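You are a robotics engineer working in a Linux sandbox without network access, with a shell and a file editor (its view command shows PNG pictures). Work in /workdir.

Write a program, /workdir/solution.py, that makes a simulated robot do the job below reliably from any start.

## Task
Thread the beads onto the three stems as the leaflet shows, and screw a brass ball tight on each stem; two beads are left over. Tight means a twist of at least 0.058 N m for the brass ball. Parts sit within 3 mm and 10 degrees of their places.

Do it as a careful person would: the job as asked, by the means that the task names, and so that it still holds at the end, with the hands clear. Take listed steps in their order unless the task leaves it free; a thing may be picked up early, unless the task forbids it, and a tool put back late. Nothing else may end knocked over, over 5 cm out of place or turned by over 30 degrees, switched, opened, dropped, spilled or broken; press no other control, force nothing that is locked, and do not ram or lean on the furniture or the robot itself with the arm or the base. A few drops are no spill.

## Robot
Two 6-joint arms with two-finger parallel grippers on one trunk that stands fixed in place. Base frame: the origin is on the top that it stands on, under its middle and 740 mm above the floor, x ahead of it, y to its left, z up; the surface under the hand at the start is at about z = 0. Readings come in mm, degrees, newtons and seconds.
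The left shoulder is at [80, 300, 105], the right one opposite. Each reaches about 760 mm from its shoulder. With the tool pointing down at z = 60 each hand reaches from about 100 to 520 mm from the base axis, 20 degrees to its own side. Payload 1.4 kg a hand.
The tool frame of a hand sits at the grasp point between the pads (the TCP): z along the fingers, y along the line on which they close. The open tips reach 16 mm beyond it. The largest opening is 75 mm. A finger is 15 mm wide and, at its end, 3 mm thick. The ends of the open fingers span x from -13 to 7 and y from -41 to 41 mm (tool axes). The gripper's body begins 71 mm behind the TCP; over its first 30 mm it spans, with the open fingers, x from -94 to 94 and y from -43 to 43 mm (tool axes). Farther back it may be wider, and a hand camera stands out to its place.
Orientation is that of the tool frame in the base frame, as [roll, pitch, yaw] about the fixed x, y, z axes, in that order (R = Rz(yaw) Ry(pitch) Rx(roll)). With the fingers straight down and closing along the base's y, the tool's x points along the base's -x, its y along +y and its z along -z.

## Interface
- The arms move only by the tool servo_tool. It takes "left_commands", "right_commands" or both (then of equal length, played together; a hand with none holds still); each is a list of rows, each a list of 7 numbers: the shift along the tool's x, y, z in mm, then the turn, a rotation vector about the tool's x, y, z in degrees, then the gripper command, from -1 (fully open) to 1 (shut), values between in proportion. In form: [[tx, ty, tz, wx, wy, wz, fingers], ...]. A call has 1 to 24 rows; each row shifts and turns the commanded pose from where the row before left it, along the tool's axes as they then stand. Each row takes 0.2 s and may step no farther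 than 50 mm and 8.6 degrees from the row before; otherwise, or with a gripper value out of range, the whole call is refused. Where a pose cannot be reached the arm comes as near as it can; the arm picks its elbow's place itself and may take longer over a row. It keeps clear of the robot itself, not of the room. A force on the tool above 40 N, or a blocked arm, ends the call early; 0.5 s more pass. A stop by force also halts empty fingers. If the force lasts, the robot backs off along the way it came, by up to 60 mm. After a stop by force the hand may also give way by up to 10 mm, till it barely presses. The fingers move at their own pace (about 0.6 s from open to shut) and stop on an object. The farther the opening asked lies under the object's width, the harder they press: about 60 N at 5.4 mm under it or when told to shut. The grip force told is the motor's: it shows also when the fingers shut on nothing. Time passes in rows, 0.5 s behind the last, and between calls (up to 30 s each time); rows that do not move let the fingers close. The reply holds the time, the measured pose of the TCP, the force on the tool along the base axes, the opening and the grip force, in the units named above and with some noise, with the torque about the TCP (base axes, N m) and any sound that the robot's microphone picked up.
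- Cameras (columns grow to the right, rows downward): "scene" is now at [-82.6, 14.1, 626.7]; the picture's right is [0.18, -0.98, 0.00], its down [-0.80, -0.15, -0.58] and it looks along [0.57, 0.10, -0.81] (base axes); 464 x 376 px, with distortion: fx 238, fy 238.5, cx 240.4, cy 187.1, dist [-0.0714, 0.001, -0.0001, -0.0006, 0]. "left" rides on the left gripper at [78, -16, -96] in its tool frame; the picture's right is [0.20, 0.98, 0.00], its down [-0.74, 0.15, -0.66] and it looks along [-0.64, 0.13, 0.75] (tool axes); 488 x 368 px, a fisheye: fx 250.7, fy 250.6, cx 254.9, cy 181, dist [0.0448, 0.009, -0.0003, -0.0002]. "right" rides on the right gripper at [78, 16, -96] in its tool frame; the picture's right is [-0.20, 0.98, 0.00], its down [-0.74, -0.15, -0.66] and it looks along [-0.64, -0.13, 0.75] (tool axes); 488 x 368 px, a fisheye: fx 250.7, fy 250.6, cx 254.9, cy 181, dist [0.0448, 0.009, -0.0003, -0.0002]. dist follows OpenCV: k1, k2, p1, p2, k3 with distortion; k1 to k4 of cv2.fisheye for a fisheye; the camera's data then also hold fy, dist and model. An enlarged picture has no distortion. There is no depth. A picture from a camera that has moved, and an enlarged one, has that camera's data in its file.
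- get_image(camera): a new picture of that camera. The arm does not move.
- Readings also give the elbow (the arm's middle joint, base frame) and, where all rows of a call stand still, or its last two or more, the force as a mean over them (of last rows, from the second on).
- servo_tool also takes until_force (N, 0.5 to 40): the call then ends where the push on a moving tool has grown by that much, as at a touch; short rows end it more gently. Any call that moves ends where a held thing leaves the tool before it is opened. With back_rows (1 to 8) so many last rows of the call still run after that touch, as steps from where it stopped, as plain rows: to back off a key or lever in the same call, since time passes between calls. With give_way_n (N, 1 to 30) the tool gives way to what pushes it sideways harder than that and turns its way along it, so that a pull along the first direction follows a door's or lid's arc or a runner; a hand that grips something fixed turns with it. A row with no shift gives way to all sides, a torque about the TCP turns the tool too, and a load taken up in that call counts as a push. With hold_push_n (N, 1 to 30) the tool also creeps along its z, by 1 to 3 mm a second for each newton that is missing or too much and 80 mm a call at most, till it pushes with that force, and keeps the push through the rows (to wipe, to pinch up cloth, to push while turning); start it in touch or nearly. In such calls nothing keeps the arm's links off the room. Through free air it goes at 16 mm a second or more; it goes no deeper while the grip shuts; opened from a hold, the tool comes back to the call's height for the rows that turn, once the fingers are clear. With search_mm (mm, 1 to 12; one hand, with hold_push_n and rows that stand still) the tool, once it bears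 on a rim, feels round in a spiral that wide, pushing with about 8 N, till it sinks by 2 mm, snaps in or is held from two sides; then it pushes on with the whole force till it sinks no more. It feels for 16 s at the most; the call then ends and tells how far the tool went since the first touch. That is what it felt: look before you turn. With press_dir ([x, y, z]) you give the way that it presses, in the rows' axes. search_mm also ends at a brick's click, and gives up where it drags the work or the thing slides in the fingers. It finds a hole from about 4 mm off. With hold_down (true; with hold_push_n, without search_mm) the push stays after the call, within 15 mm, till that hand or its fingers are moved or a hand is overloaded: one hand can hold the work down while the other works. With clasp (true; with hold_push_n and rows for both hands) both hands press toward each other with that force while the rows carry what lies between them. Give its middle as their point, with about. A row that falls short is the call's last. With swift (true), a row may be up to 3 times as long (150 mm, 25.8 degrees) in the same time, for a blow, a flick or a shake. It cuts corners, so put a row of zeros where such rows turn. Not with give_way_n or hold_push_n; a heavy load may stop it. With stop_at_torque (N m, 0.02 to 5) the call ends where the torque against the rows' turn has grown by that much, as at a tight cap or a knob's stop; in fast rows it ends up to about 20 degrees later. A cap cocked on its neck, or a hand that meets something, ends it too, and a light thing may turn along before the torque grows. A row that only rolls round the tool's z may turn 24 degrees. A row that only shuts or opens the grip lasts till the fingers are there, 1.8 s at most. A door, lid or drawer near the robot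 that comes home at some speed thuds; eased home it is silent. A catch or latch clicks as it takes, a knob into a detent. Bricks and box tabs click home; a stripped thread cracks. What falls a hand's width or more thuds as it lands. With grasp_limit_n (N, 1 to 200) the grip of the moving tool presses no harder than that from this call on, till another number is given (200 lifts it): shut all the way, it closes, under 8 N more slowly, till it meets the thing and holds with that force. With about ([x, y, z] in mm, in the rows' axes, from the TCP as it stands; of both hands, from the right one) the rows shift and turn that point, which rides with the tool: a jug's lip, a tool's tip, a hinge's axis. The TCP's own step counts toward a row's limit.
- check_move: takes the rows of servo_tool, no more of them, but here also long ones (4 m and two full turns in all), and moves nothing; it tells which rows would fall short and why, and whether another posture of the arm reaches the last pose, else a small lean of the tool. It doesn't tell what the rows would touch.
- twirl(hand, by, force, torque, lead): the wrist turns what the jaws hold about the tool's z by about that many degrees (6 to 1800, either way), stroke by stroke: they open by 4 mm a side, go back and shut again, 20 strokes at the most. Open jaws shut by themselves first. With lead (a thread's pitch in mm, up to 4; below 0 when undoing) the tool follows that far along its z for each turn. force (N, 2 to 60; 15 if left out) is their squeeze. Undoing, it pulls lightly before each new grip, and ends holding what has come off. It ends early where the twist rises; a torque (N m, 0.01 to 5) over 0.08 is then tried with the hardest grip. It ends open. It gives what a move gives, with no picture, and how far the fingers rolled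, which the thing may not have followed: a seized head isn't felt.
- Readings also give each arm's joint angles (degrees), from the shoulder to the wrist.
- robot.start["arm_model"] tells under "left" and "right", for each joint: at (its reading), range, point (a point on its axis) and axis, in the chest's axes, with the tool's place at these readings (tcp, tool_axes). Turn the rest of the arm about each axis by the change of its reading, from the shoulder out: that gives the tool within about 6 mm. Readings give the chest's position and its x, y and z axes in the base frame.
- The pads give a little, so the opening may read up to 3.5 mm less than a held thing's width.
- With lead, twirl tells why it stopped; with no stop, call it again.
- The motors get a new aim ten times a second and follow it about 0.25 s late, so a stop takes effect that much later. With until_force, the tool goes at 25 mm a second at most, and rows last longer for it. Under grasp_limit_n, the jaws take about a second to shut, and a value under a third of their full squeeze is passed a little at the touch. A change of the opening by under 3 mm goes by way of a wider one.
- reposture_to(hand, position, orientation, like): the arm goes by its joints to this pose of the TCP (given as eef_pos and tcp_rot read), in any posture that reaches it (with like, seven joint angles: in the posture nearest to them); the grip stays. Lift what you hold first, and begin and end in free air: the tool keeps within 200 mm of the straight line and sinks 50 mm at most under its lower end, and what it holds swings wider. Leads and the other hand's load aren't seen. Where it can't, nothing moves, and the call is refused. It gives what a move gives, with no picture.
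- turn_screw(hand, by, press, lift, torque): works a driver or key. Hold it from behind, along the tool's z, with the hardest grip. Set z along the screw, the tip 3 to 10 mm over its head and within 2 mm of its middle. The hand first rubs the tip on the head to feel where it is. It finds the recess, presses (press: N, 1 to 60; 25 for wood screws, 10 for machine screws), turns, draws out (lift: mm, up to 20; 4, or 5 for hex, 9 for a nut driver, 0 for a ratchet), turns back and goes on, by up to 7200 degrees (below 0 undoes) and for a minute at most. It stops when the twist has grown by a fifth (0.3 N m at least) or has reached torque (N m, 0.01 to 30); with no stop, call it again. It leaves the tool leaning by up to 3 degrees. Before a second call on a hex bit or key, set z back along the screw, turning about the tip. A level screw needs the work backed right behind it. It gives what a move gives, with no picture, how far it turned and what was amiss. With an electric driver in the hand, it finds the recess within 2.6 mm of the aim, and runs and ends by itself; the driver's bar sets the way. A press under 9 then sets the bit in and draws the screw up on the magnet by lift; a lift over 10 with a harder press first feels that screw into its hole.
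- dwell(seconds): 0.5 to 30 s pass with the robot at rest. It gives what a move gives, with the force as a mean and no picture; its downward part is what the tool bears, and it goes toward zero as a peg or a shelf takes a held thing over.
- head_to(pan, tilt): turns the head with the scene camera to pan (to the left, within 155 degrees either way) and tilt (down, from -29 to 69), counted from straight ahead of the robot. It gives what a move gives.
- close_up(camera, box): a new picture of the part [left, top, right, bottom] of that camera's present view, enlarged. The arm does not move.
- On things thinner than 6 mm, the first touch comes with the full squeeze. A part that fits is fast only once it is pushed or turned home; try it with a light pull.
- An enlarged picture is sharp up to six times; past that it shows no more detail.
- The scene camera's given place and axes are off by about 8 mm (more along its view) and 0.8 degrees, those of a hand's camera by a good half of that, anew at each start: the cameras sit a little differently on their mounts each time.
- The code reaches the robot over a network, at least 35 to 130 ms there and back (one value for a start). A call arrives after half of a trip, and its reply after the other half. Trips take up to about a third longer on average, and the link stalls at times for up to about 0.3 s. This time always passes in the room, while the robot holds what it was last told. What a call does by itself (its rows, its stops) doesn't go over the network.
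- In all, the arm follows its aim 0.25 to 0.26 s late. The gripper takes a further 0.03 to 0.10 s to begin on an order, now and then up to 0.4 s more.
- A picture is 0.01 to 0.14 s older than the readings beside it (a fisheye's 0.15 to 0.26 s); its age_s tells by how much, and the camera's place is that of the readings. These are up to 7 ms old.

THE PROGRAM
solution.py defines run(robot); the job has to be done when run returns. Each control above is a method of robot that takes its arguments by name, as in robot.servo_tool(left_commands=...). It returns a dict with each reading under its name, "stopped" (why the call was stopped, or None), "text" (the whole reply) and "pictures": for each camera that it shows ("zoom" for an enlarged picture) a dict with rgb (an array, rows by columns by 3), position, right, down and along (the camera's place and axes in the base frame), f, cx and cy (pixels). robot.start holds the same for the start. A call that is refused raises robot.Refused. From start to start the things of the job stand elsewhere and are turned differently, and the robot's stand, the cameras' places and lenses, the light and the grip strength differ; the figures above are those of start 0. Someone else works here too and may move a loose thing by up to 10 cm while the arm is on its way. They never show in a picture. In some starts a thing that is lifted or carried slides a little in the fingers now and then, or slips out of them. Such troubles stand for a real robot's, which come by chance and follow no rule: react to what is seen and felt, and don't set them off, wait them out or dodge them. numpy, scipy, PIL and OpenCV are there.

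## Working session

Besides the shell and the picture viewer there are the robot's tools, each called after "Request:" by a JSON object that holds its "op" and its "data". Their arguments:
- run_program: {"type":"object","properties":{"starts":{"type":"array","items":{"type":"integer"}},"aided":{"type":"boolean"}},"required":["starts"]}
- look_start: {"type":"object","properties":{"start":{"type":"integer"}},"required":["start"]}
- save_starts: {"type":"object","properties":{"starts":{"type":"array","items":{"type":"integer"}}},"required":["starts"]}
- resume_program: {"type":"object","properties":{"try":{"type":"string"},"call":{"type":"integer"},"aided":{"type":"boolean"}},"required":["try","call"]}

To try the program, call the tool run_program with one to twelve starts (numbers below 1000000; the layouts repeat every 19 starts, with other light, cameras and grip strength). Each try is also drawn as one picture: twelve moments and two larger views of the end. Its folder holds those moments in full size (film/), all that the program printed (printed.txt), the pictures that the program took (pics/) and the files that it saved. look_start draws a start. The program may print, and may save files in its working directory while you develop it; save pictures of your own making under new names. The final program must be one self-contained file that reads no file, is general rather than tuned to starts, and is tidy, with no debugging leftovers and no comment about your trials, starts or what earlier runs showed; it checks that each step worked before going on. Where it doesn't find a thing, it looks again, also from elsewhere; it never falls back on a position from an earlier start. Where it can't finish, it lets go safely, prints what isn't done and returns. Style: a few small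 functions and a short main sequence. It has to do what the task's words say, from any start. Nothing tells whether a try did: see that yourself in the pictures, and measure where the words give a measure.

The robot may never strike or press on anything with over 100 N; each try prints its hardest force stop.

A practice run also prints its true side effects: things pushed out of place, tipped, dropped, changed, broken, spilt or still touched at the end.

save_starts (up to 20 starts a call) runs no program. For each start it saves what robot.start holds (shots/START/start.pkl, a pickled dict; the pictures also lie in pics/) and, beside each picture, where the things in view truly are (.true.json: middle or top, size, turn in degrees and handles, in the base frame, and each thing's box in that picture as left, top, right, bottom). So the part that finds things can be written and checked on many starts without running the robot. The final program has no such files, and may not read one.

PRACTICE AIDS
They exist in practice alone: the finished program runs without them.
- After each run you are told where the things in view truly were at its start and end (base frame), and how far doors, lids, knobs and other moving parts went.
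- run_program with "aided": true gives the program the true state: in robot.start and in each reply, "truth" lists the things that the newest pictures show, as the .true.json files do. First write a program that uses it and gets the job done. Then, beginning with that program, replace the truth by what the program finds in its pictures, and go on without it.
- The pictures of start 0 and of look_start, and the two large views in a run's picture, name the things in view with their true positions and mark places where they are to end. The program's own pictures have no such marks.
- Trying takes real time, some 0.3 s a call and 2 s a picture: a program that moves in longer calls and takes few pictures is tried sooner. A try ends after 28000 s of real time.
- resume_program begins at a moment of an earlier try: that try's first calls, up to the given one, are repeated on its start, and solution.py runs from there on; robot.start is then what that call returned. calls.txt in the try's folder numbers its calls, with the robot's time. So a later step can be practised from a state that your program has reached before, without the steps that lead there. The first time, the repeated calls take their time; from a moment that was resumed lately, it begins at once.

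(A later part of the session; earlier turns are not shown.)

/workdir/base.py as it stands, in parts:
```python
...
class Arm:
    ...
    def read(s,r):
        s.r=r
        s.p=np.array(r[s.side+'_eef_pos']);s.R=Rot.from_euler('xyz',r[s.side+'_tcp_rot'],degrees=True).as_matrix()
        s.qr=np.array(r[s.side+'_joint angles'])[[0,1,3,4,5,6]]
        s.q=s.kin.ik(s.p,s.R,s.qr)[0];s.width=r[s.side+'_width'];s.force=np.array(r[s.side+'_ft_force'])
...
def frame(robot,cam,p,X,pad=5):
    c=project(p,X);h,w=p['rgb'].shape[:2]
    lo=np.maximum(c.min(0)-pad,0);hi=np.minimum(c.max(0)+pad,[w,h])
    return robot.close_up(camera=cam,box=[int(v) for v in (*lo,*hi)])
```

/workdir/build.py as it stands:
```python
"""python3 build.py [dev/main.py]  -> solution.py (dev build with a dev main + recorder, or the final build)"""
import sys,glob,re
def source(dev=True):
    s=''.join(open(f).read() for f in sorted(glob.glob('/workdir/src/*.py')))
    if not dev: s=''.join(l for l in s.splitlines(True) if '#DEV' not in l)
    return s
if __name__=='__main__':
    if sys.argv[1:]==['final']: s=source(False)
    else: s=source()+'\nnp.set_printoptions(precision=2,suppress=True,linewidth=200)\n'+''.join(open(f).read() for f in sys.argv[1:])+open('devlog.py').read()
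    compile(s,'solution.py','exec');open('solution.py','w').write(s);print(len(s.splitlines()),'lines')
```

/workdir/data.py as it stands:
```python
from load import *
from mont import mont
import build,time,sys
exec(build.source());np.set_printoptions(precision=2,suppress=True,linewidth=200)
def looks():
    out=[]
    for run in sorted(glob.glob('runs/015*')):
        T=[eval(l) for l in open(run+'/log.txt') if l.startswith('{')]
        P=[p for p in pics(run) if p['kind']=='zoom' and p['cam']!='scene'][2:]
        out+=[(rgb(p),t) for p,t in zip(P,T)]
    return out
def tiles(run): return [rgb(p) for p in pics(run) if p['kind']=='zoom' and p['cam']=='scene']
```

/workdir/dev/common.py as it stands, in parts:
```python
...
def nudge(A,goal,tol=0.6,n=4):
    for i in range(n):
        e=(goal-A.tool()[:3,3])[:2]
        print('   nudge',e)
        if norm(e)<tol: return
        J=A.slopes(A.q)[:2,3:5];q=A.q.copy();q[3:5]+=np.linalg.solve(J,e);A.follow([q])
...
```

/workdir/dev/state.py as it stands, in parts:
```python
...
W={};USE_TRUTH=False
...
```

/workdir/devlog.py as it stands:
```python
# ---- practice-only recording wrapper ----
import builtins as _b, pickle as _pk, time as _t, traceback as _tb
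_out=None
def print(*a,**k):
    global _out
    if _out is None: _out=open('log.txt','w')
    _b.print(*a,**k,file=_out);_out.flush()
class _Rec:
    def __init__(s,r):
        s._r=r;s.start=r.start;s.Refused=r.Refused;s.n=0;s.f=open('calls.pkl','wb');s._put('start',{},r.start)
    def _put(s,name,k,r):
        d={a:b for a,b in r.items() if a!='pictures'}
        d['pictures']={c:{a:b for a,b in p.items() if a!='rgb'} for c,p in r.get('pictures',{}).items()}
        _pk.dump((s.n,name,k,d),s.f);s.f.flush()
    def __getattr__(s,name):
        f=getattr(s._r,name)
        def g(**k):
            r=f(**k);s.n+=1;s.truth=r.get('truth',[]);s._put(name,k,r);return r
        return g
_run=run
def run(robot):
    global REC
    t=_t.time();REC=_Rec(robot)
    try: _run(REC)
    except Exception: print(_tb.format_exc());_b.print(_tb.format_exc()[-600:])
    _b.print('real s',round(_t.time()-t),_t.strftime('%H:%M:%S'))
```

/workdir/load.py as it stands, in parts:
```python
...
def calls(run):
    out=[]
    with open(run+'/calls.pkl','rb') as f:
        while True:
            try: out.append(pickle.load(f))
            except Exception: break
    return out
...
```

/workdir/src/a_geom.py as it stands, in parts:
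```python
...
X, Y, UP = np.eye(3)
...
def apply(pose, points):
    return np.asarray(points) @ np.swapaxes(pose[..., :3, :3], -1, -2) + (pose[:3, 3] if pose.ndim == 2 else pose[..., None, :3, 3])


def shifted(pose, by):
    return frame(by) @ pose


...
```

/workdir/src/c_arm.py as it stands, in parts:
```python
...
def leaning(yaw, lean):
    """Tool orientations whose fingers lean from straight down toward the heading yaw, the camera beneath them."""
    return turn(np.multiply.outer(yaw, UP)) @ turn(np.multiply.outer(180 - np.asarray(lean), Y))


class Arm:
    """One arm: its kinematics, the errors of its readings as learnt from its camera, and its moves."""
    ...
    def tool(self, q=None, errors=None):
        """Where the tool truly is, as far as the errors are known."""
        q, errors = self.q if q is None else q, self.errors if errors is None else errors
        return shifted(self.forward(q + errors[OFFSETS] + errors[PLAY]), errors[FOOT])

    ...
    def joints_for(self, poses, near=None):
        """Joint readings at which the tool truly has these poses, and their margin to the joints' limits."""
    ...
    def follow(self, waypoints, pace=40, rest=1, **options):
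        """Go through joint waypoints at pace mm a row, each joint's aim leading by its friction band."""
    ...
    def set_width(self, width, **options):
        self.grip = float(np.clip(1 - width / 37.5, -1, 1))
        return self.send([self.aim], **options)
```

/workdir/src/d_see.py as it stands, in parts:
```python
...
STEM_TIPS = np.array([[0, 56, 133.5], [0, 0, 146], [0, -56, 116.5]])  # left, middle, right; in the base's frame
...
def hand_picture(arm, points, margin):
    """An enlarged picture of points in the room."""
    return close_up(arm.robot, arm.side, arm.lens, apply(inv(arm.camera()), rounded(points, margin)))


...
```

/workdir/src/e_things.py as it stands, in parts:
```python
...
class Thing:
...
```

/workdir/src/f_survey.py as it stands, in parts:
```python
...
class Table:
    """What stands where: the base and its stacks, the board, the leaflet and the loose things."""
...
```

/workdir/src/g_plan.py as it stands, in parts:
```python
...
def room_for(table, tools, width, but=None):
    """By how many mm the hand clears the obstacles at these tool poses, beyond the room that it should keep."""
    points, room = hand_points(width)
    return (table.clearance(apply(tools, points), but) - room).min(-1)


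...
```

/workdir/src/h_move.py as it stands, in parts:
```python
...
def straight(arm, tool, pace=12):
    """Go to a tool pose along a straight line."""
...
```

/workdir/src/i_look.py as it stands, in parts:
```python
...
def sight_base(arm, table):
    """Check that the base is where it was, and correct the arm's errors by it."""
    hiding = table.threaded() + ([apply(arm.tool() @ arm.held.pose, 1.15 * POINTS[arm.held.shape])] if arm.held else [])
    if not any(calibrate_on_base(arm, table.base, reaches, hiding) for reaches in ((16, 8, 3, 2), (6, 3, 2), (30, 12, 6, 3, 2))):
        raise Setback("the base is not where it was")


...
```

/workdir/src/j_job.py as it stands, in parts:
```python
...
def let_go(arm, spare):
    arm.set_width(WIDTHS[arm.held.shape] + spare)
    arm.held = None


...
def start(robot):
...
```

```bash
cd /workdir; cat dev/e4.py; cat dev/common.py | head -60; ls runs/020_start1 runs/020_start1/states | head -60; tail -25 runs/020_start1/log.txt | cut -c1-200
```

```text
def run(robot):
    TRUTH.update({t['name']:t for t in robot.start['truth']})
    A,B=start_arm(robot,'right')
    p=np.array([0,0,8.]);L=25;Y0,Y1=90,-10
    pick(robot,A,'brass ball',60,L,p,15,40,np.array([188,-47,17.]))
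    tip=B+STEM_TIPS[2];R=leaning(Y0,L)
    go(A,tip+75*UP-R@p,R)
    go(A,tip+(17+8)*UP-R@p,R,pace=15,rest=2)
    scene_zoom(robot,[B+[0,-100,0],B+[0,100,150]],40)
    calibrate_on_base(A,frame(B),hiding=[apply(A.tool(),rounded([p],14))])
    t=nearest(robot,A,'ball',tip);c=apply(inv(A.tool()),np.array(t['centre'])+4*UP);print('in hand',c,t)
    nudge(A,tip-A.tool()[:3,:3]@c)
    def rep(tag,pic=True):
        if pic: hand_picture(A,[tip+8*UP],22)
        t=nearest(robot,A,'ball',tip);b=TRUTH.get('three-stem base',{})
        print(tag,A.reply['time'],apply(A.tool(),c)-tip,'F',A.force,'T',A.reply['right_ft_torque'],'lag',A.aim-A.q,A.width,A.reply['right_grip_force'],extra(A.reply),A.reply['stopped'],t and (t['centre'],t['yaw'],t['tilt']),b.get('centre'),b.get('yaw'))
    rep('hover')
    def at(yaw,z): R=leaning(yaw,L);return frame(tip+z*UP-R@c,R)
    for z in (19,15,12):
        A.follow(line(A,at(Y0,z)),pace=4);rep('down')
    z=apply(A.tool(),c)[2]-tip[2]-1.5
    for k in range(14):
        qs=A.joints_for(np.array([at(y,z) for y in np.linspace(Y0,Y1,16)[1:]]),A.q)[0]
        A.follow(qs);rep('turned')
        z=apply(A.tool(),c)[2]-tip[2]
        A.set_width(28)
        if k==0: rep('open')
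        qs=A.joints_for(np.array([at(y,z) for y in np.linspace(Y1,Y0,16)[1:]]),A.q)[0]
        A.follow(qs);rep('back',k<2)
        A.set_width(0,grasp_limit_n=15)
        if A.width<10: break
        z-=0.3
    A.set_width(40);A.follow(line(A,shifted(A.tool(),40*UP)));rep('off')
    scene_zoom(robot,[B+[0,-100,0],B+[0,100,150]],40)
TRUTH={}
def truth(robot,cam):
    out={}
    for t in robot.get_image(camera=cam)['truth']:
        k=t['name']
        while k in out: k+='+'
        out[k]=t
    TRUTH.update(out);return out
def line(A,goal,step=8):
    T=A.tool();n=int(norm((goal-T)[:3,3])/step)+1
    D=rotvec(goal[:3,:3]@T[:3,:3].T)
    P=np.array([frame(T[:3,3]+(goal-T)[:3,3]*s,turn(D*s)@T[:3,:3]) for s in np.linspace(0,1,n+1)[1:]])
    q,m=A.joints_for(P,A.q)
    if m.min()<0: print('LIMIT',m)
    return q
def go(A,pos,R,**k):
    q,m=A.joints_for(frame(pos,R))
    if m<0: print('LIMIT',pos,m)
    return A.follow([q],**k)
def nudge(A,goal,tol=0.6,n=4):
    for i in range(n):
        e=(goal-A.tool()[:3,3])[:2]
        print('   nudge',e)
        if norm(e)<tol: return
        J=A.slopes(A.q)[:2,3:5];q=A.q.copy();q[3:5]+=np.linalg.solve(J,e);A.follow([q])
def start_arm(robot,side,B=np.array([315.,-45,0])):
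    A=Arm(robot,side);s=1 if side=='left' else -1
    robot.head_to(pan=0,tilt=-20);robot.get_image(camera='scene');robot.head_to(pan=0,tilt=58)
    o='right' if side=='left' else 'left';O=Arm(robot,o);go(O,[195,-s*534,220],leaning(-s*60,50));robot.get_image(camera=o)
    go(A,[300,s*300,220],leaning(0,40))
    for w in (70,50):
        A.set_width(w);calibrate_mount(A)
    A.set_width(70)
    go(A,[230,s*120,225],leaning(-s*45,30))
    T=truth(robot,side)
    base=frame(B)
    for i,(az,d,z,lean) in enumerate(((50,120,200,25),(75,170,130,35),(20,100,210,20),(45,20,200,25))):
        go(A,B+[-d*np.cos(np.radians(az)),s*d*np.sin(np.radians(az)),z],leaning(-s*az,lean),rest=2)
        calibrate_on_base(A,base,(70,25,8,3,2) if i==0 else (20,8,3,2))
    print(A.errors)
    return A,B
def extra(r): return [l for l in r['text'].splitlines() if not l.startswith(('left_','right_','chest','head','time')) and 'joints allow' not in l]
def pick(robot,A,name,yaw,lean,point,limit,width,c=None):
    c=np.array(TRUTH[name]['centre']) if c is None else c;R=leaning(yaw,lean);G=frame(c-R@point,R)
    go(A,[*(G[:2,3]-R[:2,2]*30),200],leaning(yaw,max(lean,25)))
    A.set_width(width)
    go(A,G[:3,3]-R[:,2]*20+30*UP,R,rest=2)
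    hand_picture(A,[c],22)
    A.follow(line(A,G),pace=10);print('at grasp',A.tool()[:3,3]-G[:3,3],A.force,extra(A.reply))
    print(A.set_width(0,grasp_limit_n=limit),A.width,A.reply[A.side+'_grip_force'],A.force,A.reply['time'])
    print(A.follow(line(A,shifted(A.tool(),30*UP)),pace=10),A.width,A.force)
    hand_picture(A,[apply(A.tool(),point)],22)
    go(A,[*(G[:2,3]-R[:2,2]*30),200],leaning(yaw,max(lean,25)))
def nearest(robot,A,kind,at):
    T=[t for k,t in truth(robot,A.side).items() if kind in k]
    return min(T,key=lambda t:norm(np.array(t['centre'])-at)) if T else None

def scene_zoom(robot,points,margin):
    p=robot.close_up(camera='scene',box=[200,150,260,200])['pictures']['zoom'] if 'scene' not in TRUTH else TRUTH['scene']
    TRUTH['scene']=p
runs/020_start1:
calls.pkl
calls.txt
film.png
fits
log.txt
looks.pkl
printed.txt
solution.py
states

runs/020_start1/states:
0_0.pkl
10_0.pkl
11_0.pkl
11_1.pkl
11_2.pkl
12_0.pkl
13_0.pkl
14_0.pkl
15_0.pkl
1_0.pkl
2_0.pkl
3_0.pkl
4_0.pkl
5_0.pkl
6_0.pkl
6_1.pkl
6_2.pkl
7_0.pkl
8_0.pkl
8_1.pkl
9_0.pkl
ball.pkl
   nudge [-0.01 -0.83  1.12]
   nudge [-0.01 -0.83 -3.88]
   nudge [ 0.77 -0.5   2.71]
   nudge [ 0.24 -0.02  0.92]
   shut ball 16.7 12.0
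   TRUE hand ('brass', 'ball') depth -4.7 across [0.33 2.27 1.59]
   fit 160 in hand 50 [-3.24  0.88  6.66] moved [-1.13  0.91 -1.61] 1.5
  hover 49.5 [-11.  25.]
   fit 161 base [ 1. nan nan nan] [ 1.32  0.86 -0.44]
  hover 8 [-11.  25.]
   fit 162 base [0.97  nan  nan  nan] [0.03 0.6  0.43]
   TRUE hand ('brass', 'ball') depth -4.0 across [-0.1   0.35 -0.25]
   fit 163 in hand 48 [0.25 0.24 2.68] moved [ 3.49 -0.64 -3.98] 1.2
   tilt 1.2 gap 8.0
   nudge [ 4.52 -0.97  0.  ]
   nudge [ 0.47  1.33 -0.98]
   nudge [ 0.22  1.   -0.99]
   nudge [-0.66  0.14 -1.09]
   nudge [ 0.33  0.48 -1.1 ]
   lowered -0.3130138437512784 0.011665121422109737
   lowered -0.3130138437512784 0.011665121422109737
   TRUE hand ('brass', 'ball') depth -5.9 across [ 0.42 -0.87  0.95]
   fit 164 in hand 43 [0.93 0.2  2.29] moved [ 0.67 -0.05 -0.39] 1.2
   threaded [-0.46  0.64 -4.25] 0.7
STATE ball call 695
```

```bash
cd /workdir; tail -5 runs/020_start1/calls.txt | cut -c1-200; cat runs/020_start1/printed.txt | tail; ls runs; ls start0/pics
```

```text
691 1128.8 s servo_tool
692 1130.2 s servo_tool
693 1131.6 s servo_tool
694 1133.6 s servo_tool
695 1133.7 s close_up
6 setback there is no way to take the white cube
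6 setback the white cube is no longer where it was
8 setback the teal barrel is no longer where it was
11 setback the blue cube can't be lined up with its stem
11 setback the arm fell short of its aim
real s 1306 09:15:00
002_start1
003_start0
004_start1
004_start11
004_start13
004_start14
004_start15
004_start18
004_start2
004_start3
004_start4
004_start5
004_start7
004_start9
005_start0
006_start0
007_start20
007_start30
007_start33
008_start19
009_start19
009_start21
009_start24
009_start25
010_start0
011_start0
012_start0
013_start0
014_start0
015_start39
015_start41
015_start43
015_start49
015_start50
015_start52
016_start18
017_start18
018_start0
018_start1
018_start11
018_start3
019_start0
019_start1
019_start11
019_start3
020_start0
020_start1
020_start11
020_start3
000_left.json
000_left.png
000_right.json
000_right.png
000_scene.json
000_scene.png
```

```bash
cd /workdir; cat load.py; cat > t_looks.py <<'E'
import pickle,glob,numpy as np,sys
from numpy.linalg import inv,norm
from collections import defaultdict
np.set_printoptions(precision=2,suppress=True,linewidth=200)
D=defaultdict(list)
for f in sorted(glob.glob(f'runs/{sys.argv[1]}*/looks.pkl')):
    F=open(f,'rb')
    while 1:
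        try: d=pickle.load(F)
        except EOFError: break
        if d['what']!='hand' or d['truth'] is None: continue
        at=(d['tool']@d['pose'])[:3,3]
        if at[2]<110: continue
        t=(inv(d['tool'])@[*d['truth'],1])[:3];cam=np.array([78,-16 if d['side']=='left' else 16,-96])+0*d['errors'][15:18]
        c=d['pose'][:3,3];w=(c-cam)/norm(c-cam)
        D[d['kind'][::-1]].append((f[9:16],d['side'][0],(t-c)@w,(t-c)@w+c[1]/w[1],d['score'],d['shown']))
for k in sorted(D):
    print(k,' '.join(f"{r[0][5:]}{r[1]}:{r[2]:.1f}/{r[3]:.1f}" for r in D[k]))
E
python3 t_looks.py 020; python3 -c "
import pickle;d=pickle.load(open('runs/020_start1/calls.pkl','rb'))[3];print(d['arm_model']['left']['range'])"
```

```text
import pickle,glob,cv2,numpy as np,os
def calls(run):
    out=[]
    with open(run+'/calls.pkl','rb') as f:
        while True:
            try: out.append(pickle.load(f))
            except Exception: break
    return out
def pics(run):
    """list of pictures (with rgb, reply, args) in call order"""
    files={}
    C=calls(run);out=[]
    allf=sorted(glob.glob(run+'/pics/*.png'),key=lambda f:int(os.path.basename(f).split('_')[0]))
    later=[f for f in allf if not os.path.basename(f).startswith('000_')]
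    k=0;last={}
    for n,name,a,r in C:
        last={**last,**r};r=last
        for c,p in r['pictures'].items():
            p=dict(p)
            if name=='start': f=f'{run}/pics/000_{c}.png'
            else: f=later[k];k+=1
            p.update(file=f,n=n,cam=a.get('camera',c),reply=r,args=a,kind=c);out.append(p)
    return out
def rgb(p):
    if 'rgb' not in p: p['rgb']=cv2.imread(p['file'])[...,::-1].copy()
    return p
('ball', 'brass') 1/l:-4.0/2.7 1/l:-5.9/2.7
('barrel', 'blue') 1/r:-0.5/-1.8 1/r:-3.0/-0.5 1/r:-0.3/3.6
('barrel', 'teal') 1/r:-1.0/-2.0 1/r:-1.2/-1.4 1/r:-2.1/-3.1
('barrel', 'yellow') 0/r:-0.8/-1.7 0/r:-0.5/-1.3 1/r:-0.3/-1.3 1/r:-0.6/-1.1 1/r:-0.9/-1.0 1/r:-0.6/-1.1 3/r:-0.2/-3.0 3/r:-0.4/-2.6 3/r:-0.8/-3.1 3/r:-1.6/-1.4 3/r:-1.8/-2.4 3/r:-0.0/-3.8 3/r:-0.9/-2.6 3/r:-1.2/-1.9 3/r:-0.8/-2.1 3/r:-0.5/-2.9 3/r:4.1/-1.1 3/r:-0.7/-2.4 3/r:-0.9/-4.3 3/r:-0.6/-4.5
('cube', 'blue') 1/l:4.4/-2.5 1/l:-3.2/0.6 1/l:6.2/-2.3 1/l:5.5/-2.8 1/l:5.5/-2.3
('cube', 'white') 1/l:-1.3/1.2 1/l:-1.2/1.3 1/l:-3.4/1.7
('disc', 'orange') 0/l:-0.7/1.5 0/l:-3.3/0.2 1/l:-2.9/1.4 1/l:-2.8/1.9 11l:-2.1/0.3 11l:-1.6/0.5 3/l:-0.8/0.3 3/l:-0.6/1.1 3/l:-3.4/4.0 3/l:-2.2/4.9
('disc', 'teal') 1/r:-2.3/-1.1
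('disc', 'white') 1/r:-4.5/-0.5
('double-cone', 'red') 0/l:-1.1/0.4 0/l:-1.3/0.4 0/l:-1.4/1.1 1/l:-0.5/1.7 1/l:-0.8/2.0
('double-cone', 'yellow') 1/l:-0.8/1.3 1/l:-3.8/1.2
('round', 'orange') 1/l:-4.8/3.1
('round', 'red') 1/l:-1.1/1.6 1/l:-1.6/2.9
('round', 'teal') 0/r:-3.3/-1.7 0/r:-2.8/-2.4 1/l:-1.7/2.8 1/l:-3.6/3.1 11r:-1.2/-0.0 11r:-3.6/-0.6 3/l:-2.2/3.3 3/l:-3.4/4.7
('round', 'white') 0/r:-1.4/-1.5 0/r:-4.0/-2.3 1/r:-0.7/0.4 1/r:-3.1/0.0
('round', 'yellow') 1/r:-2.9/-0.8
[[-148.0, 173.0], [-88.0, 118.0], [0.0, 0.0], [2.0, 175.0], [-88.0, 88.0], [2.0, 178.0], [-118.0, 118.0]]
```

```bash
cd /workdir; cat t_plan.py | head -40; cat > t_vert.py <<'E'
import build,pickle
exec(build.source())
class R: pass
r=R();r.start=pickle.load(open('shots/1/start.pkl','rb'))
A=[Arm(r,s) for s in ('left','right')]
np.set_printoptions(precision=0,suppress=True,linewidth=200)
for x in (315,265):
  for y in (55,5,-45,-95,-145):
    row=[]
    for s in range(3):
      for a in A:
        c=np.array([x,y,0])+STEM_TIPS[s]+13*UP;way=c-a.points[0];yaw=np.degrees(np.arctan2(way[1],way[0]))
        Rr=leaning(yaw,0);q,m=a.joints_for(frame(c-Rr@[0,0,8],Rr));row.append(f"{a.side[0]}{q[3]:.0f}({m:.0f})")
    print(x,y,row)
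E
python3 t_vert.py
```

```text
exec(open('data.py').read())
class R: start=pickle.load(open('shots/0/start.pkl','rb'))
arms=[Arm(R,s) for s in ('left','right')]
LAY=pickle.load(open('layouts.pkl','rb'))
def world(k):
    p=pickle.load(open(f'shots/{k}/start.pkl','rb'))['pictures']['scene'];pl,_=plan_view([p],camera_pose(p));m=dark_block(pl)
    B=np.array([min((315,265),key=lambda x:abs(x-m[0]-7)),min((55,5,-45,-95,-145),key=lambda y:abs(y-m[1])),0.])
    tb=Table(frame(B),frame(B+[198,0,0]));rng=np.random.default_rng(k)
    for t in LAY[k]:
        if any(w in t['name'] for w in ('base','board','leaflet')): continue
        kind=tuple(t['name'].split()[:2]);yaw=t['yaw'] if t['tilt']%180==0 or kind[1]=='cube' else rng.uniform(0,360)
        if kind[1]=='disc' and t['tilt']%180: 
            d=np.subtract(t['centre'],B+[34,0,0]);yaw=(0 if d[0]>0 else 180) if abs(d[0])>127 else 90*np.sign(d[1])
        th=Thing(kind,frame(np.array(t['centre'])+3.5*UP*(kind==BALL),turn(yaw*UP)@turn(min(t['tilt'],180-t['tilt'])*Y)),99)
        if t['tilt']%180==0: tb.settle(th,th.centre+1e4*UP)
        tb.sightings.append([th])
    return tb
def desc(T): return (round(np.degrees(np.arctan2(-T[0,1],T[1,1]))),round(np.degrees(np.arctan2(-T[2,0],-T[2,2]))))
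def one(k):
    tb=world(k);out=[];t0=time.time()
    for stem,kind in [(s,x) for s in range(3) for x in STACKS[s]]+[(s,BALL) for s in (2,0,1)]:
        L=tb.loose(kind)
        if not L and kind==BALL: L=[Thing(BALL,frame([150,0,16.3]),99)];tb.sightings.append(L)
        if L:
            th=L[0]
            for it in range(4):
                w,aside=next(plans(arms,tb,th,stem),(None,None));tb.forget(th)
                if not w or w.cost>6 or aside or it:
                    s=f"  {kind} {th.centre} tilt {angle(th.pose[:3,2],UP):.0f}"
                    if w:
                        g=inv(w.tool)@th.pose;P,pc=aside(w.arm,g) if aside else over_stem(w.arm,tb,th.shape,g,stem);P=P[pc.argmin()]
                        s+=f" cost {w.cost:.1f} {w.arm.side} {desc(w.tool)} {apply(inv(w.tool),th.centre)} w{w.width-WIDTHS[th.shape]:.0f} -> {desc(P)}"+(f" aside {(P@g)[:3,3]}" if aside else '')
                    out.append(s if w else s+' NONE')
                if not aside: break
                th=Thing(kind,P@g,99)
                if abs(th.pose[2,2])>0.85: th.pose=frame(th.centre,swing(th.pose[:3,2]*np.sign(th.pose[2,2]),UP)@th.pose[:3,:3])
                tb.settle(th,th.centre+1e4*UP);tb.sightings.append([th])
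        tb.stacks[stem].append(Thing(kind,tb.next_place(stem,kind[1])))
    print(k,round(time.time()-t0),'\n'.join(out),flush=True)
if __name__=='__main__':
315 55 ['l86(2)', 'r99(-99)', 'l94(-6)', 'r102(-99)', 'l94(-6)', 'r94(-6)']
315 5 ['l90(-2)', 'r101(-99)', 'l105(-17)', 'r114(-99)', 'l99(-99)', 'r86(2)']
315 -45 ['l97(-9)', 'r107(-19)', 'l102(-99)', 'r95(-7)', 'l98(-99)', 'r82(6)']
315 -95 ['l101(-99)', 'r92(-4)', 'l101(-99)', 'r90(-2)', 'l95(-99)', 'r80(8)']
315 -145 ['l100(-99)', 'r87(1)', 'l97(-99)', 'r87(1)', 'l92(-99)', 'r79(9)']
265 55 ['l83(5)', 'r101(-99)', 'l89(-1)', 'r102(-99)', 'l88(0)', 'r87(1)']
265 5 ['l86(2)', 'r113(-99)', 'l95(-7)', 'r97(-9)', 'l99(-11)', 'r82(6)']
265 -45 ['l91(-3)', 'r94(-6)', 'l118(-99)', 'r90(-2)', 'l99(-99)', 'r80(8)']
265 -95 ['l102(-14)', 'r87(1)', 'l102(-99)', 'r87(1)', 'l97(-99)', 'r78(10)']
265 -145 ['l101(-99)', 'r84(4)', 'l99(-99)', 'r85(3)', 'l93(-99)', 'r78(10)']
```

```bash
cd /workdir; cat > mkresume.py <<'E'
"""python3 mkresume.py runs/020_start1 ball -> dev/_resume.py (restores arms and table of that moment)"""
import sys,pickle,base64,zlib,load,numpy as np
run,tag=sys.argv[1:3];S=pickle.load(open(f'{run}/states/{tag}.pkl','rb'));C=load.calls(run)
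start=C[0][3];start.pop('truth',None);last={}
for n,_,_,r in C:
    if n<=S['n']: last={**last,**{k:v for k,v in r.items() if k.startswith(('left_','right_','time'))}}
first=pickle.load(open(f'{run}/states/0_0.pkl','rb'))['table']['base'] if 'base0' not in S else S['base0']
def plain(x):
    if isinstance(x,np.ndarray): return ('__a',x.tolist())
    if isinstance(x,np.generic): return x.item()
    if isinstance(x,dict): return {k:plain(v) for k,v in x.items()}
    if isinstance(x,(list,tuple)): return type(x)(plain(v) for v in x)
    return x
blob=base64.b64encode(zlib.compress(pickle.dumps(plain((start,last,S,first))))).decode()
open('dev/_resume.py','w').write(f'BLOB="{blob}"\n'+'''
def restore(robot):
    import zlib
    def full(x):
        if isinstance(x,tuple) and len(x)==2 and isinstance(x[0],str) and x[0]=='__a': return np.array(x[1])
        if isinstance(x,dict): return {k:full(v) for k,v in x.items()}
        if isinstance(x,(list,tuple)): return type(x)(full(v) for v in x)
        return x
    start,last,S,first=full(pickle.loads(zlib.decompress(base64.b64decode(BLOB))))
    for c,p in start['pictures'].items(): p['rgb']=np.zeros((376,464,3) if c=='scene' else (368,488,3),np.uint8)
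    robot.start=start;robot.n=S['n'];arms=[Arm(robot,s) for s in ('left','right')]
    for a,d in zip(arms,S['arms']):
        a.read(last)
        for k,v in d.items(): setattr(a,k,v)
        a.held=a.held and Thing(*a.held)
    t=Table(S['table']['base'],S['table']['leaflet'])
    for k,v in S['table'].items(): setattr(t,k,v)
    t.stacks=[[Thing(*x) for x in s] for s in S['stacks']];t.sightings=[[Thing(*x) for x in s] for s in S['sightings']]
    W['table']=t;W['base0']=first
    return arms,t
''')
print('call',S['n'])
E
python3 mkresume.py runs/020_start1 ball
cat > dev/b1.py <<'E'
def extra(r): return [l for l in r['text'].splitlines() if not l.startswith(('left_','right_','chest','head','time')) and 'joints allow' not in l]
def tell(arm,table,stem,tag,pic=False):
    tip=table.tip(stem)
    if pic: hand_picture(arm,[tip+5*UP],22)
    T=[t for t in REC.truth if 'ball' in t['name'] and norm(np.array(t['centre'])-tip)<30];B=[t for t in REC.truth if 'base' in t['name']]
    r=arm.reply;print(tag,r['time'],apply(arm.tool(),W['p'])-tip,'F',arm.force,'T',r[arm.side+'_ft_torque'],'lag',arm.aim-arm.q,arm.width,r[arm.side+'_grip_force'],extra(r),[(t['centre'],t['yaw'],t['tilt']) for t in T+B])
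def run(robot):
    arms,table=restore(robot);arm=[a for a in arms if a.held][0];stem=2;tip=table.tip(stem)
    W['p']=p=arm.held.centre*[1,0,1];robot.get_image(camera=arm.side)
    tell(arm,table,stem,'start',True);print([t for t in REC.truth if 'ball' in t['name']])
    let_go(arm,10);robot.dwell(seconds=1);tell(arm,table,stem,'let go',True)
    straight(arm,shifted(arm.tool(),30*UP));robot.get_image(camera=arm.side);tell(arm,table,stem,'lifted',True)
    W['p']=p=np.array([0,0,8.])
    def at(yaw,z,lean=25): R=leaning(np.asarray(yaw,float),lean);return frame(tip+z*UP-R@p,R)
    ys=np.arange(-120,121,10);print(ys);print(arm.joints_for(at(ys,11))[1].round());print(room_for(table,at(ys,11),28,stem).round())
    m=(arm.joints_for(at(ys,11))[1]>5)&(room_for(table,at(ys,11),28,stem)>2);Y0=min(ys[m].max(),20);Y1=max(ys[m].min(),Y0-100);print(Y0,Y1)
    straight(arm,at(Y0,40));sight_base(arm,table);straight(arm,at(Y0,12));nudge(arm,p,tip+12*UP,np.array([1,1,1.5]));tell(arm,table,stem,'ready',True)
    stops=0
    for k in range(34):
        z=max(12-0.2*k,9)
        arm.set_width(0,grasp_limit_n=15);tell(arm,table,stem,f'{k} shut')
        if arm.width<10: break
        qs=arm.joints_for(at(np.linspace(Y0,Y1,16)[1:],z),arm.q)[0]
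        s=arm.follow(qs,stop_at_torque=0.08);tell(arm,table,stem,f'{k} turned {s}',k%4==0 or s)
        arm.set_width(28)
        stops+=bool(s)
        if stops>=3: break
        yaw=np.degrees(np.arctan2(-arm.tool()[0,1],arm.tool()[1,1]))
        arm.follow(arm.joints_for(at(np.linspace(yaw,Y0,16)[1:],z),arm.q)[0]);tell(arm,table,stem,f'{k} back')
    arm.set_width(40);straight(arm,shifted(arm.tool(),40*UP));tell(arm,table,stem,'off',True)
E
python3 build.py dev/state.py dev/_resume.py dev/b1.py
```

```text
call 695
1382 lines
```

Request:
{"op": "resume_program", "data": {"try": "020_start1", "call": 695, "aided": true}}

```text
start 1: the program ran to its end; ended at 1134 s after 2 calls; force stops 0; side effects: stems ball is still touched; picture: runs/021_start1/film.png
truly, at the start (base frame, mm): orange disc bead middle [255.0, 245.0, 18.0], turned -90.0 degrees; teal round bead middle [206.0, 8.0, 9.0], turned 123.0 degrees; yellow barrel bead middle [368.0, -184.0, 25.0], turned -73.0 degrees; white round bead middle [361.0, -135.0, 21.0], turned -90.0 degrees; red double-cone bead middle [308.0, 190.0, 22.0], turned -90.0 degrees; blue barrel bead middle [308.0, -80.0, 25.0], turned -90.0 degrees; white cube bead middle [314.0, 367.0, 8.0], turned -169.0 degrees; red round bead middle [243.0, 384.0, 9.0], turned 101.0 degrees; teal barrel bead middle [233.0, -130.0, 25.0], turned -11.0 degrees; yellow double-cone bead middle [389.0, 217.0, 22.0], turned 89.0 degrees; teal disc bead middle [308.0, -190.0, 18.0], turned -90.0 degrees; blue cube bead middle [286.0, 283.0, 20.0], turned -142.0 degrees; yellow round bead middle [308.0, -135.0, 21.0], turned -90.0 degrees; white disc bead middle [361.0, -80.0, 18.0], turned -90.0 degrees; orange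 round bead middle [388.0, 378.0, 9.0], turned 18.0 degrees; brass ball middle [254.0, 8.0, 25.0], turned -6.0 degrees
truly, at the end (base frame, mm): orange disc bead middle [316.0, 111.0, 42.0], turned -142.0 degrees; teal round bead middle [315.0, 111.0, 56.0], turned 113.0 degrees; yellow barrel bead middle [315.0, 111.0, 77.0], turned -84.0 degrees; white round bead middle [315.0, 111.0, 98.0], turned -70.0 degrees; red double-cone bead middle [315.0, 112.0, 117.0], turned -101.0 degrees; blue barrel bead middle [315.0, 55.0, 48.0], turned -67.0 degrees; white cube bead middle [315.0, 54.0, 69.0], turned -89.0 degrees; red round bead middle [315.0, 54.0, 86.0], turned 80.0 degrees; teal barrel bead middle [315.0, 54.0, 107.0], turned -48.0 degrees; yellow double-cone bead middle [315.0, 55.0, 129.0], turned 48.0 degrees; teal disc bead middle [315.0, -1.0, 42.0], turned -61.0 degrees; blue cube bead middle [315.0, -2.0, 55.0], turned 179.0 degrees; yellow round bead middle [316.0, -1.0, 72.0], turned -61.0 degrees; white disc bead middle [315.0, -1.0, 86.0], turned -100.0 degrees; orange round bead middle [315.0, -1.0, 100.0], turned -12.0 degrees; brass ball middle [254.0, 8.0, 25.0], turned -6.0 degrees
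,W['p'])-tip,'F',arm.force,'T',r[arm.side+'_ft_torque'],'lag',arm.aim-arm.q,arm.width,r[arm.side+'_grip_force'],extra(r),[(t['centre'],t['yaw'],t['tilt']) for t in T+B])
                                                                                                                                                                    ~~~~~^^^
  File "solution.py", line 1327, in extra
    def extra(r): return [l for l in r['text'].splitlines() if not l.startswith(('left_','right_','chest','head','time')) and 'joints allow' not in l]
                                     ~^^^^^^^^
KeyError: 'text'

real s 2 13:18:59
```

```bash
cd /workdir; sed -i "s/for l in r\['text'\].splitlines() if not l.startswith(('left_','right_','chest','head','time'))/for l in r.get('text','').splitlines() if not l.startswith(('left_','right_','chest','head','time'))/" dev/b1.py; python3 build.py dev/state.py dev/_resume.py dev/b1.py
```

```text
1382 lines
```

Request:
{"op": "resume_program", "data": {"try": "020_start1", "call": 695, "aided": true}}

```text
start 1: the program ran to its end; ended at 1478 s after 131 calls; force stops 0; side effects: none; picture: runs/022_start1/film.png
truly, at the start (base frame, mm): orange disc bead middle [255.0, 245.0, 18.0], turned -90.0 degrees; teal round bead middle [206.0, 8.0, 9.0], turned 123.0 degrees; yellow barrel bead middle [368.0, -184.0, 25.0], turned -73.0 degrees; white round bead middle [361.0, -135.0, 21.0], turned -90.0 degrees; red double-cone bead middle [308.0, 190.0, 22.0], turned -90.0 degrees; blue barrel bead middle [308.0, -80.0, 25.0], turned -90.0 degrees; white cube bead middle [314.0, 367.0, 8.0], turned -169.0 degrees; red round bead middle [243.0, 384.0, 9.0], turned 101.0 degrees; teal barrel bead middle [233.0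, -130.0, 25.0], turned -11.0 degrees; yellow double-cone bead middle [389.0, 217.0, 22.0], turned 89.0 degrees; teal disc bead middle [308.0, -190.0, 18.0], turned -90.0 degrees; blue cube bead middle [286.0, 283.0, 20.0], turned -142.0 degrees; yellow round bead middle [308.0, -135.0, 21.0], turned -90.0 degrees; white disc bead middle [361.0, -80.0, 18.0], turned -90.0 degrees; orange round bead middle [388.0, 378.0, 9.0], turned 18.0 degrees; brass ball middle [254.0, 8.0, 25.0], turned -6.0 degrees
truly, at the end (base frame, mm): orange disc bead middle [314.0, 112.0, 42.0], turned -144.0 degrees; teal round bead middle [313.0, 113.0, 56.0], turned 111.0 degrees; yellow barrel bead middle [313.0, 112.0, 77.0], turned -86.0 degrees; white round bead middle [313.0, 112.0, 98.0], turned -72.0 degrees; red double-cone bead middle [313.0, 113.0, 117.0], turned -103.0 degrees; blue barrel bead middle [311.0, 56.0, 48.0], turned -69.0 degrees; white cube bead middle [312.0, 56.0, 69.0], turned -91.0 degrees; red round bead middle [311.0, 56.0, 86.0], turned 79.0 degrees; teal barrel bead middle [311.0, 56.0, 107.0], turned -50.0 degrees; yellow double-cone bead middle [311.0, 56.0, 129.0], turned 47.0 degrees; teal disc bead middle [310.0, 0.0, 41.0], turned -63.0 degrees; blue cube bead middle [309.0, 0.0, 55.0], turned 177.0 degrees; yellow round bead middle [310.0, 0.0, 72.0], turned -64.0 degrees; white disc bead middle [309.0, 0.0, 86.0], turned -103.0 degrees; orange round bead middle [310.0, 0.0, 100.0], turned -15.0 degrees; brass ball middle [254.0, 8.0, 25.0], turned -6.0 degrees
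real s 620 13:31:25
```

```bash
cd /workdir; cut -c1-330 runs/022_start1/log.txt | grep -v " back " | head -90; ls runs/022_start1/pics
```

```text
start 1133.6 [-0.64  0.6  12.05] F [-1.3  2.5  1. ] T [-0.03, -0.06, 0.01] lag [ 0.16  1.08 -0.33 -0.03 -0.09  0.  ] 16.7 11.9 [] []
[{'name': 'brass ball', 'centre': [254.0, 8.0, 25.0], 'size': [18.0, 18.0, 26.0], 'yaw': -6.0, 'tilt': 0, 'foot_top_z': [12.0, 38.0]}]
let go 1135.0 [-0.64  0.6  11.95] F [-1.4  1.2  0.8] T [0.04, 0.01, 0.01] lag [ 0.15  1.06 -0.34 -0.02 -0.12  0.01] 28.8 0.0 [] []
lifted 1139.1 [-0.17  1.78 41.55] F [-5.9  8.  -4.8] T [-0.09, -0.04, 0.01] lag [ 0.16  1.26 -1.53  1.05  0.02  0.09] 28.8 0.1 [] []
[-120 -110 -100  -90  -80  -70  -60  -50  -40  -30  -20  -10    0   10   20   30   40   50   60   70   80   90  100  110  120]
[ 14.  20.  25.  29.  32.  35.  36.  37.  36.  34.  32.  28.  24.  19.  13.   7.   1.  -5. -11. -16. -21. -30. -39. -47. -56.]
[ 7.  9. 11. 14. 11.  9.  7.  7.  4.  5.  7.  8. 10. 10. 11.  8.  7.  8. 11. 14. 17. 17. 17. 14. 10.]
20 -80
   fit 1 base [0.99  nan  nan  nan] [0.85 0.38 0.27]
   nudge [-1.32  0.17  1.36]
   nudge [0.55 0.95 1.04]
   nudge [0.76 0.44 0.73]
   nudge [ 0.51  0.26 -1.24]
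   nudge [-0.43  0.23  1.64]
ready 1151.8 [ 0.33  0.58 11.27] F [ 0.   1.2 -3.3] T [-0.14, 0.06, 0.03] lag [ 0.25 -1.3  -1.1   0.74  0.72 -0.33] 28.8 0.0 [] []
0 shut 1153.7 [ 0.33  0.06 11.55] F [ 0.4 -0.7 -0.2] T [-0.15, 0.02, 0.02] lag [ 0.23 -1.26 -1.09  0.83  0.78 -0.33] 16.6 13.9 [] []
0 turned None 1159.9 [1.69 1.96 9.96] F [-7.3  5.8 -0.7] T [-0.04, -0.07, 0.14] lag [-0.17  0.91 -1.39  0.92 -1.04 -0.42] 16.6 13.9 [] []
1 shut 1166.9 [ 1.12  0.17 11.58] F [-3.5  9.1 -0.6] T [-0.16, 0.0, -0.03] lag [ 0.52  0.92 -0.99  0.77  0.7   0.57] 16.5 15.1 [] []
1 turned None 1173.1 [ 1.5   1.1  11.05] F [-6.3  4.5  0.4] T [-0.03, -0.05, 0.12] lag [-0.13  1.12 -1.46  1.15 -0.75 -0.62] 16.5 15.5 [] []
2 shut 1179.8 [-0.31 -0.44 10.77] F [-2.5  7.6  0.4] T [-0.14, 0.02, -0.02] lag [ 0.44  1.03 -1.24  0.9   1.    0.47] 16.7 15.2 [] []
2 turned None 1186.4 [ 1.52  2.33 10.24] F [-6.2  5.4  0. ] T [-0.03, -0.14, 0.12] lag [-0.11  1.23 -1.7   1.2  -1.06 -0.91] 16.7 15.2 [] []
3 shut 1193.3 [-0.02 -0.37 10.94] F [-1.3  5.   0.6] T [-0.15, 0.02, -0.05] lag [ 0.52  1.19 -1.38  1.08  1.1   0.47] 16.5 15.3 [] []
3 turned None 1199.1 [ 1.45  1.98 10.23] F [-6.2  4.2 -0.2] T [-0.01, -0.03, 0.12] lag [-0.08  1.55 -2.16  1.73 -0.93 -1.12] 16.5 14.7 [] []
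4 shut 1206.0 [-0.09 -0.35 10.55] F [-4.5  7.8 -0.3] T [-0.09, 0.01, -0.02] lag [ 0.43  1.22 -1.5   1.13  0.9   0.27] 16.8 16.1 [] []
4 turned None 1213.6 [ 1.39  2.35 10.26] F [-5.5  6.  -0.4] T [-0.06, -0.15, 0.09] lag [-0.1   1.07 -1.36  0.82 -0.96 -0.71] 16.7 15.2 [] []
5 shut 1220.6 [-0.15 -0.49  9.83] F [ 0.   5.2 -0.2] T [-0.13, 0.08, -0.04] lag [ 0.6   1.24 -1.6   1.28  1.32  0.47] 16.8 14.6 [] []
5 turned None 1227.8 [1.28 1.97 9.05] F [-6.7  5.8 -2. ] T [-0.02, -0.08, 0.1] lag [ 0.02  1.38 -2.08  1.57 -0.57 -0.61] 16.8 15.1 [] []
6 shut 1234.7 [-0.84 -0.48 10.03] F [-1.5  3.4  0. ] T [-0.19, 0.01, -0.03] lag [ 0.51  1.34 -1.65  1.22  1.31  0.37] 16.8 14.4 [] []
6 turned None 1240.7 [0.89 2.6  8.95] F [-7.6  5.6  0.4] T [-0.05, -0.05, 0.1] lag [-0.03  1.46 -2.12  1.47 -0.75 -0.82] 16.8 14.3 [] []
7 shut 1247.6 [ 0.07 -0.09  9.83] F [-2.2  6.2  0.3] T [-0.15, -0.01, -0.04] lag [ 0.61  1.37 -1.7   1.34  1.21  0.47] 16.6 15.8 [] []
7 turned None 1254.4 [0.85 1.61 8.96] F [-6.9  5.3  0. ] T [-0.01, -0.09, 0.07] lag [ 0.1   1.54 -2.27  1.75 -0.16 -0.42] 16.6 15.1 [] []
8 shut 1261.3 [-0.56  0.1   9.03] F [-4.7  9.1 -0.6] T [-0.17, 0.01, -0.07] lag [ 0.65  1.4  -1.85  1.37  1.44  0.58] 16.9 15.2 [] []
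8 turned None 1267.7 [0.64 1.85 8.27] F [-7.5  5.5 -0.4] T [-0.04, -0.08, 0.09] lag [ 0.08  1.4  -2.16  1.58 -0.25 -0.62] 16.9 14.9 [] []
9 shut 1274.9 [-0.76  0.08  9.11] F [-3.6  8.6  0.5] T [-0.17, 0.03, -0.05] lag [ 0.66  1.57 -2.02  1.52  1.53  0.58] 16.6 15.4 [] []
9 turned None 1280.9 [0.48 1.72 8.55] F [-6.5  4.4 -0.6] T [0.0, 0.04, 0.09] lag [ 0.06  1.69 -2.48  1.97 -0.35 -1.22] 16.6 15.2 [] []
10 shut 1288.1 [-0.85  0.26  9.39] F [-3.1  6.8 -0.5] T [-0.16, 0.04, 0.01] lag [ 0.67  1.82 -2.28  1.71  1.52  0.47] 16.7 14.5 [] []
10 turned None 1295.4 [0.18 1.56 8.85] F [-6.7  3.9  0.5] T [-0.07, -0.04, 0.15] lag [ 0.09  1.97 -2.79  2.22 -0.06 -0.62] 16.7 14.9 [] []
11 shut 1302.2 [-1.16  0.23  9.07] F [-3.2  5.5  0. ] T [-0.15, 0.02, -0.06] lag [ 0.71  1.97 -2.51  1.91  1.71  0.56] 16.7 15.4 [] []
11 turned None 1307.9 [-0.    2.2   8.19] F [-6.5  4.9  0.1] T [-0.04, 0.01, 0.11] lag [ 0.26  1.55 -2.26  1.56  0.16 -0.92] 16.7 15.6 [] []
12 shut 1314.7 [-0.26  0.83  8.57] F [-2.5  5.1  0.2] T [-0.13, -0.03, -0.08] lag [ 0.82  1.98 -2.6   2.01  1.6   0.57] 16.6 14.7 [] []
12 turned None 1320.8 [-0.09  0.89  8.18] F [-6.7  4.5 -2. ] T [-0.05, -0.03, 0.13] lag [ 0.1   1.52 -2.22  1.73  0.14 -0.81] 16.6 14.4 [] []
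13 shut 1327.7 [-0.97  0.63  9.38] F [-2.4  4.5  0.5] T [-0.1, 0.03, -0.05] lag [ 0.77  1.96 -2.32  1.7   1.72  0.57] 16.6 16.0 [] []
13 turned None 1333.3 [-0.59  1.48  8.59] F [-6.1  4.2  0.4] T [-0.08, 0.04, 0.12] lag [ 0.19  1.69 -2.3   1.68  0.24 -1.22] 16.6 16.1 [] []
14 shut 1340.4 [-1.37  0.64  8.37] F [-3.3  5.3  0.2] T [-0.12, 0.03, -0.02] lag [ 0.72  2.07 -2.66  1.94  1.7   0.47] 16.4 14.5 [] []
14 turned None 1347.2 [-0.8   1.58  7.78] F [-7.3  4.3 -0.4] T [0.01, -0.1, 0.12] lag [ 0.13  1.78 -2.56  1.83  0.27 -0.62] 16.4 15.2 [] []
15 shut 1354.3 [-0.69  1.02  8.57] F [-2.1  4.8  0.4] T [-0.16, 0.02, -0.06] lag [ 0.88  2.05 -2.54  1.88  1.82  0.57] 16.7 15.5 [] []
15 turned None 1360.3 [-0.91  0.71  7.79] F [-6.3  4.9 -0.4] T [-0.06, 0.07, 0.13] lag [ 0.25  1.9  -2.76  2.22  0.66 -1.12] 16.7 15.2 [] []
16 shut 1367.1 [-0.81  1.52  7.77] F [-1.8  4.6 -0.3] T [-0.14, 0.02, -0.06] lag [ 0.94  2.11 -2.75  1.99  1.9   0.68] 16.4 15.1 [] []
16 turned None 1373.1 [-1.24  0.69  7.3 ] F [-5.8  2.6 -2.5] T [-0.02, 0.02, 0.1] lag [ 0.3   1.91 -2.88  2.29  0.88 -1.02] 16.4 15.4 [] []
17 shut 1380.1 [-1.7   1.22  7.37] F [-1.2  3.5 -0.2] T [-0.15, 0.05, -0.05] lag [ 0.82  2.23 -3.    2.13  1.91  0.57] 16.2 16.0 [] []
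17 turned None 1386.3 [-1.24  1.34  6.7 ] F [-7.5  3.8 -3.2] T [-0.07, -0.01, 0.11] lag [ 0.26  1.84 -2.87  2.15  0.65 -0.91] 16.2 15.4 [] []
18 shut 1393.5 [-0.92  1.9   7.96] F [-0.6  3.7 -0.4] T [-0.16, 0.05, -0.02] lag [ 1.01  2.27 -2.92  2.08  2.01  0.68] 16.5 15.0 [] []
18 turned None 1400.8 [-1.75  0.6   7.4 ] F [-4.5  2.7 -0.4] T [0.02, -0.05, 0.11] lag [ 0.22  1.93 -2.87  2.19  0.93 -0.61] 16.5 15.3 [] []
19 shut 1407.5 [-0.84  1.98  7.35] F [-2.8  5.2  0.1] T [-0.16, 0.01, -0.01] lag [ 1.08  2.33 -3.13  2.29  2.12  0.76] 16.4 16.1 [] []
19 turned None 1414.3 [-2.14  0.38  6.75] F [-6.6  3.5 -2.1] T [-0.04, -0.02, 0.1] lag [ 0.39  1.64 -2.64  1.91  1.44 -0.61] 16.4 15.6 [] []
20 shut 1421.5 [-1.05  2.3   7.97] F [-1.5  4.8 -0.1] T [-0.15, 0.04, -0.05] lag [ 1.08  2.22 -2.82  1.91  2.12  0.77] 16.9 14.7 [] []
20 turned None 1429.2 [-2.48  0.09  7.22] F [-6.2  3.2 -4.3] T [-0.01, -0.01, 0.08] lag [ 0.2   1.9  -2.89  2.19  1.14 -0.71] 16.9 15.2 [] []
21 shut 1435.9 [-1.84  2.4   7.97] F [-0.6  4.3 -0.6] T [-0.14, 0.06, -0.03] lag [ 0.99  2.42 -3.1   2.03  2.12  0.67] 16.6 15.8 [] []
21 turned None 1442.9 [-2.75  0.67  7.26] F [-6.7  3.3  0.3] T [-0.1, 0.01, 0.12] lag [ 0.43  1.81 -2.75  1.92  1.56 -0.92] 16.6 15.8 [] []
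22 shut 1449.9 [-2.17  2.59  7.67] F [-1.5  5.1 -0.4] T [-0.15, -0.02, -0.02] lag [ 1.06  2.45 -3.18  2.03  2.33  0.67] 16.5 14.9 [] []
   stopped: stopped in row 9 (left hand): the torque grew by the amount asked; the commanded pose is now the measured one | ['time: 1454.1', "left joints allow a turn about the tool's z of: [150.0, -90.0]", 'stopped in row 9 (left hand): the torque grew by the amount asked; the commanded pose is now the measured one']
22 turned stopped in row 9 (left hand): the torque grew by the amount asked; the commanded pose is now the measured one 1455.0 [-1.57  1.03  7.67] F [ 0.9 -0.3 -0.7] T [0.03, -0.02, 0.07] lag [ 0.06 -0.03  0.03 -0.05  0.02 -0.41] 16.5 15.2 [] []
23 shut 1461.5 [-1.    2.68  7.48] F [-4.3 11.2 -0.2] T [-0.15, 0.05, -0.03] lag [ 0.39  1.03 -1.38  0.35  0.52  0.47] 17.0 13.9 [] []
   stopped: stopped in row 3 (left hand): the torque grew by the amount asked; the commanded pose is now the measured one | ['time: 1462.7', "left joints allow a turn about the tool's z of: [200.0, -40.0]", 'stopped in row 3 (left hand): the torque grew by the amount asked; the commanded pose is now the measured one']
23 turned stopped in row 3 (left hand): the torque grew by the amount asked; the commanded pose is now the measured one 1463.6 [-0.91  2.89  7.89] F [-1.3  0.3  0.9] T [0.01, -0.03, 0.21] lag [-0.06 -0.05  0.1  -0.34 -0.12 -1.29] 17.0 13.8 [] []
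24 shut 1470.4 [-1.22  2.49 10.09] F [-3.7  7.5 -0.1] T [-0.1, 0.02, -0.03] lag [ 0.31  0.83 -0.48 -0.46  0.61  0.47] 16.7 16.2 [] []
   stopped: stopped in row 3 (left hand): the torque grew by the amount asked; the commanded pose is now the measured one | ['time: 1471.6', "left joints allow a turn about the tool's z of: [200.0, -40.0]", 'stopped in row 3 (left hand): the torque grew by the amount asked; the commanded pose is now the measured one']
24 turned stopped in row 3 (left hand): the torque grew by the amount asked; the commanded pose is now the measured one 1472.4 [-0.55  2.85 10.07] F [ 1.3 -2.2  1.1] T [0.03, -0.05, 0.15] lag [ 0.01 -0.14  0.18 -0.39 -0.16 -1.2 ] 16.7 15.8 [] []
off 1477.6 [-0.21  3.75 49.87] F [-5.   8.6 -5.9] T [-0.05, -0.08, 0.01] lag [ 0.09  1.16 -1.3   0.82  0.    0.11] 39.6 0.0 [] []
754_zoom.json
754_zoom.png
755_left.json
755_left.png
756_zoom.json
756_zoom.png
759_zoom.json
759_zoom.png
761_left.json
761_left.png
762_zoom.json
762_zoom.png
764_zoom.json
764_zoom.png
771_zoom.json
771_zoom.png
774_zoom.json
774_zoom.png
792_zoom.json
792_zoom.png
810_zoom.json
810_zoom.png
827_zoom.json
827_zoom.png
845_zoom.json
845_zoom.png
863_zoom.json
863_zoom.png
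873_zoom.json
873_zoom.png
879_zoom.json
879_zoom.png
885_zoom.json
885_zoom.png
890_zoom.json
890_zoom.png
```

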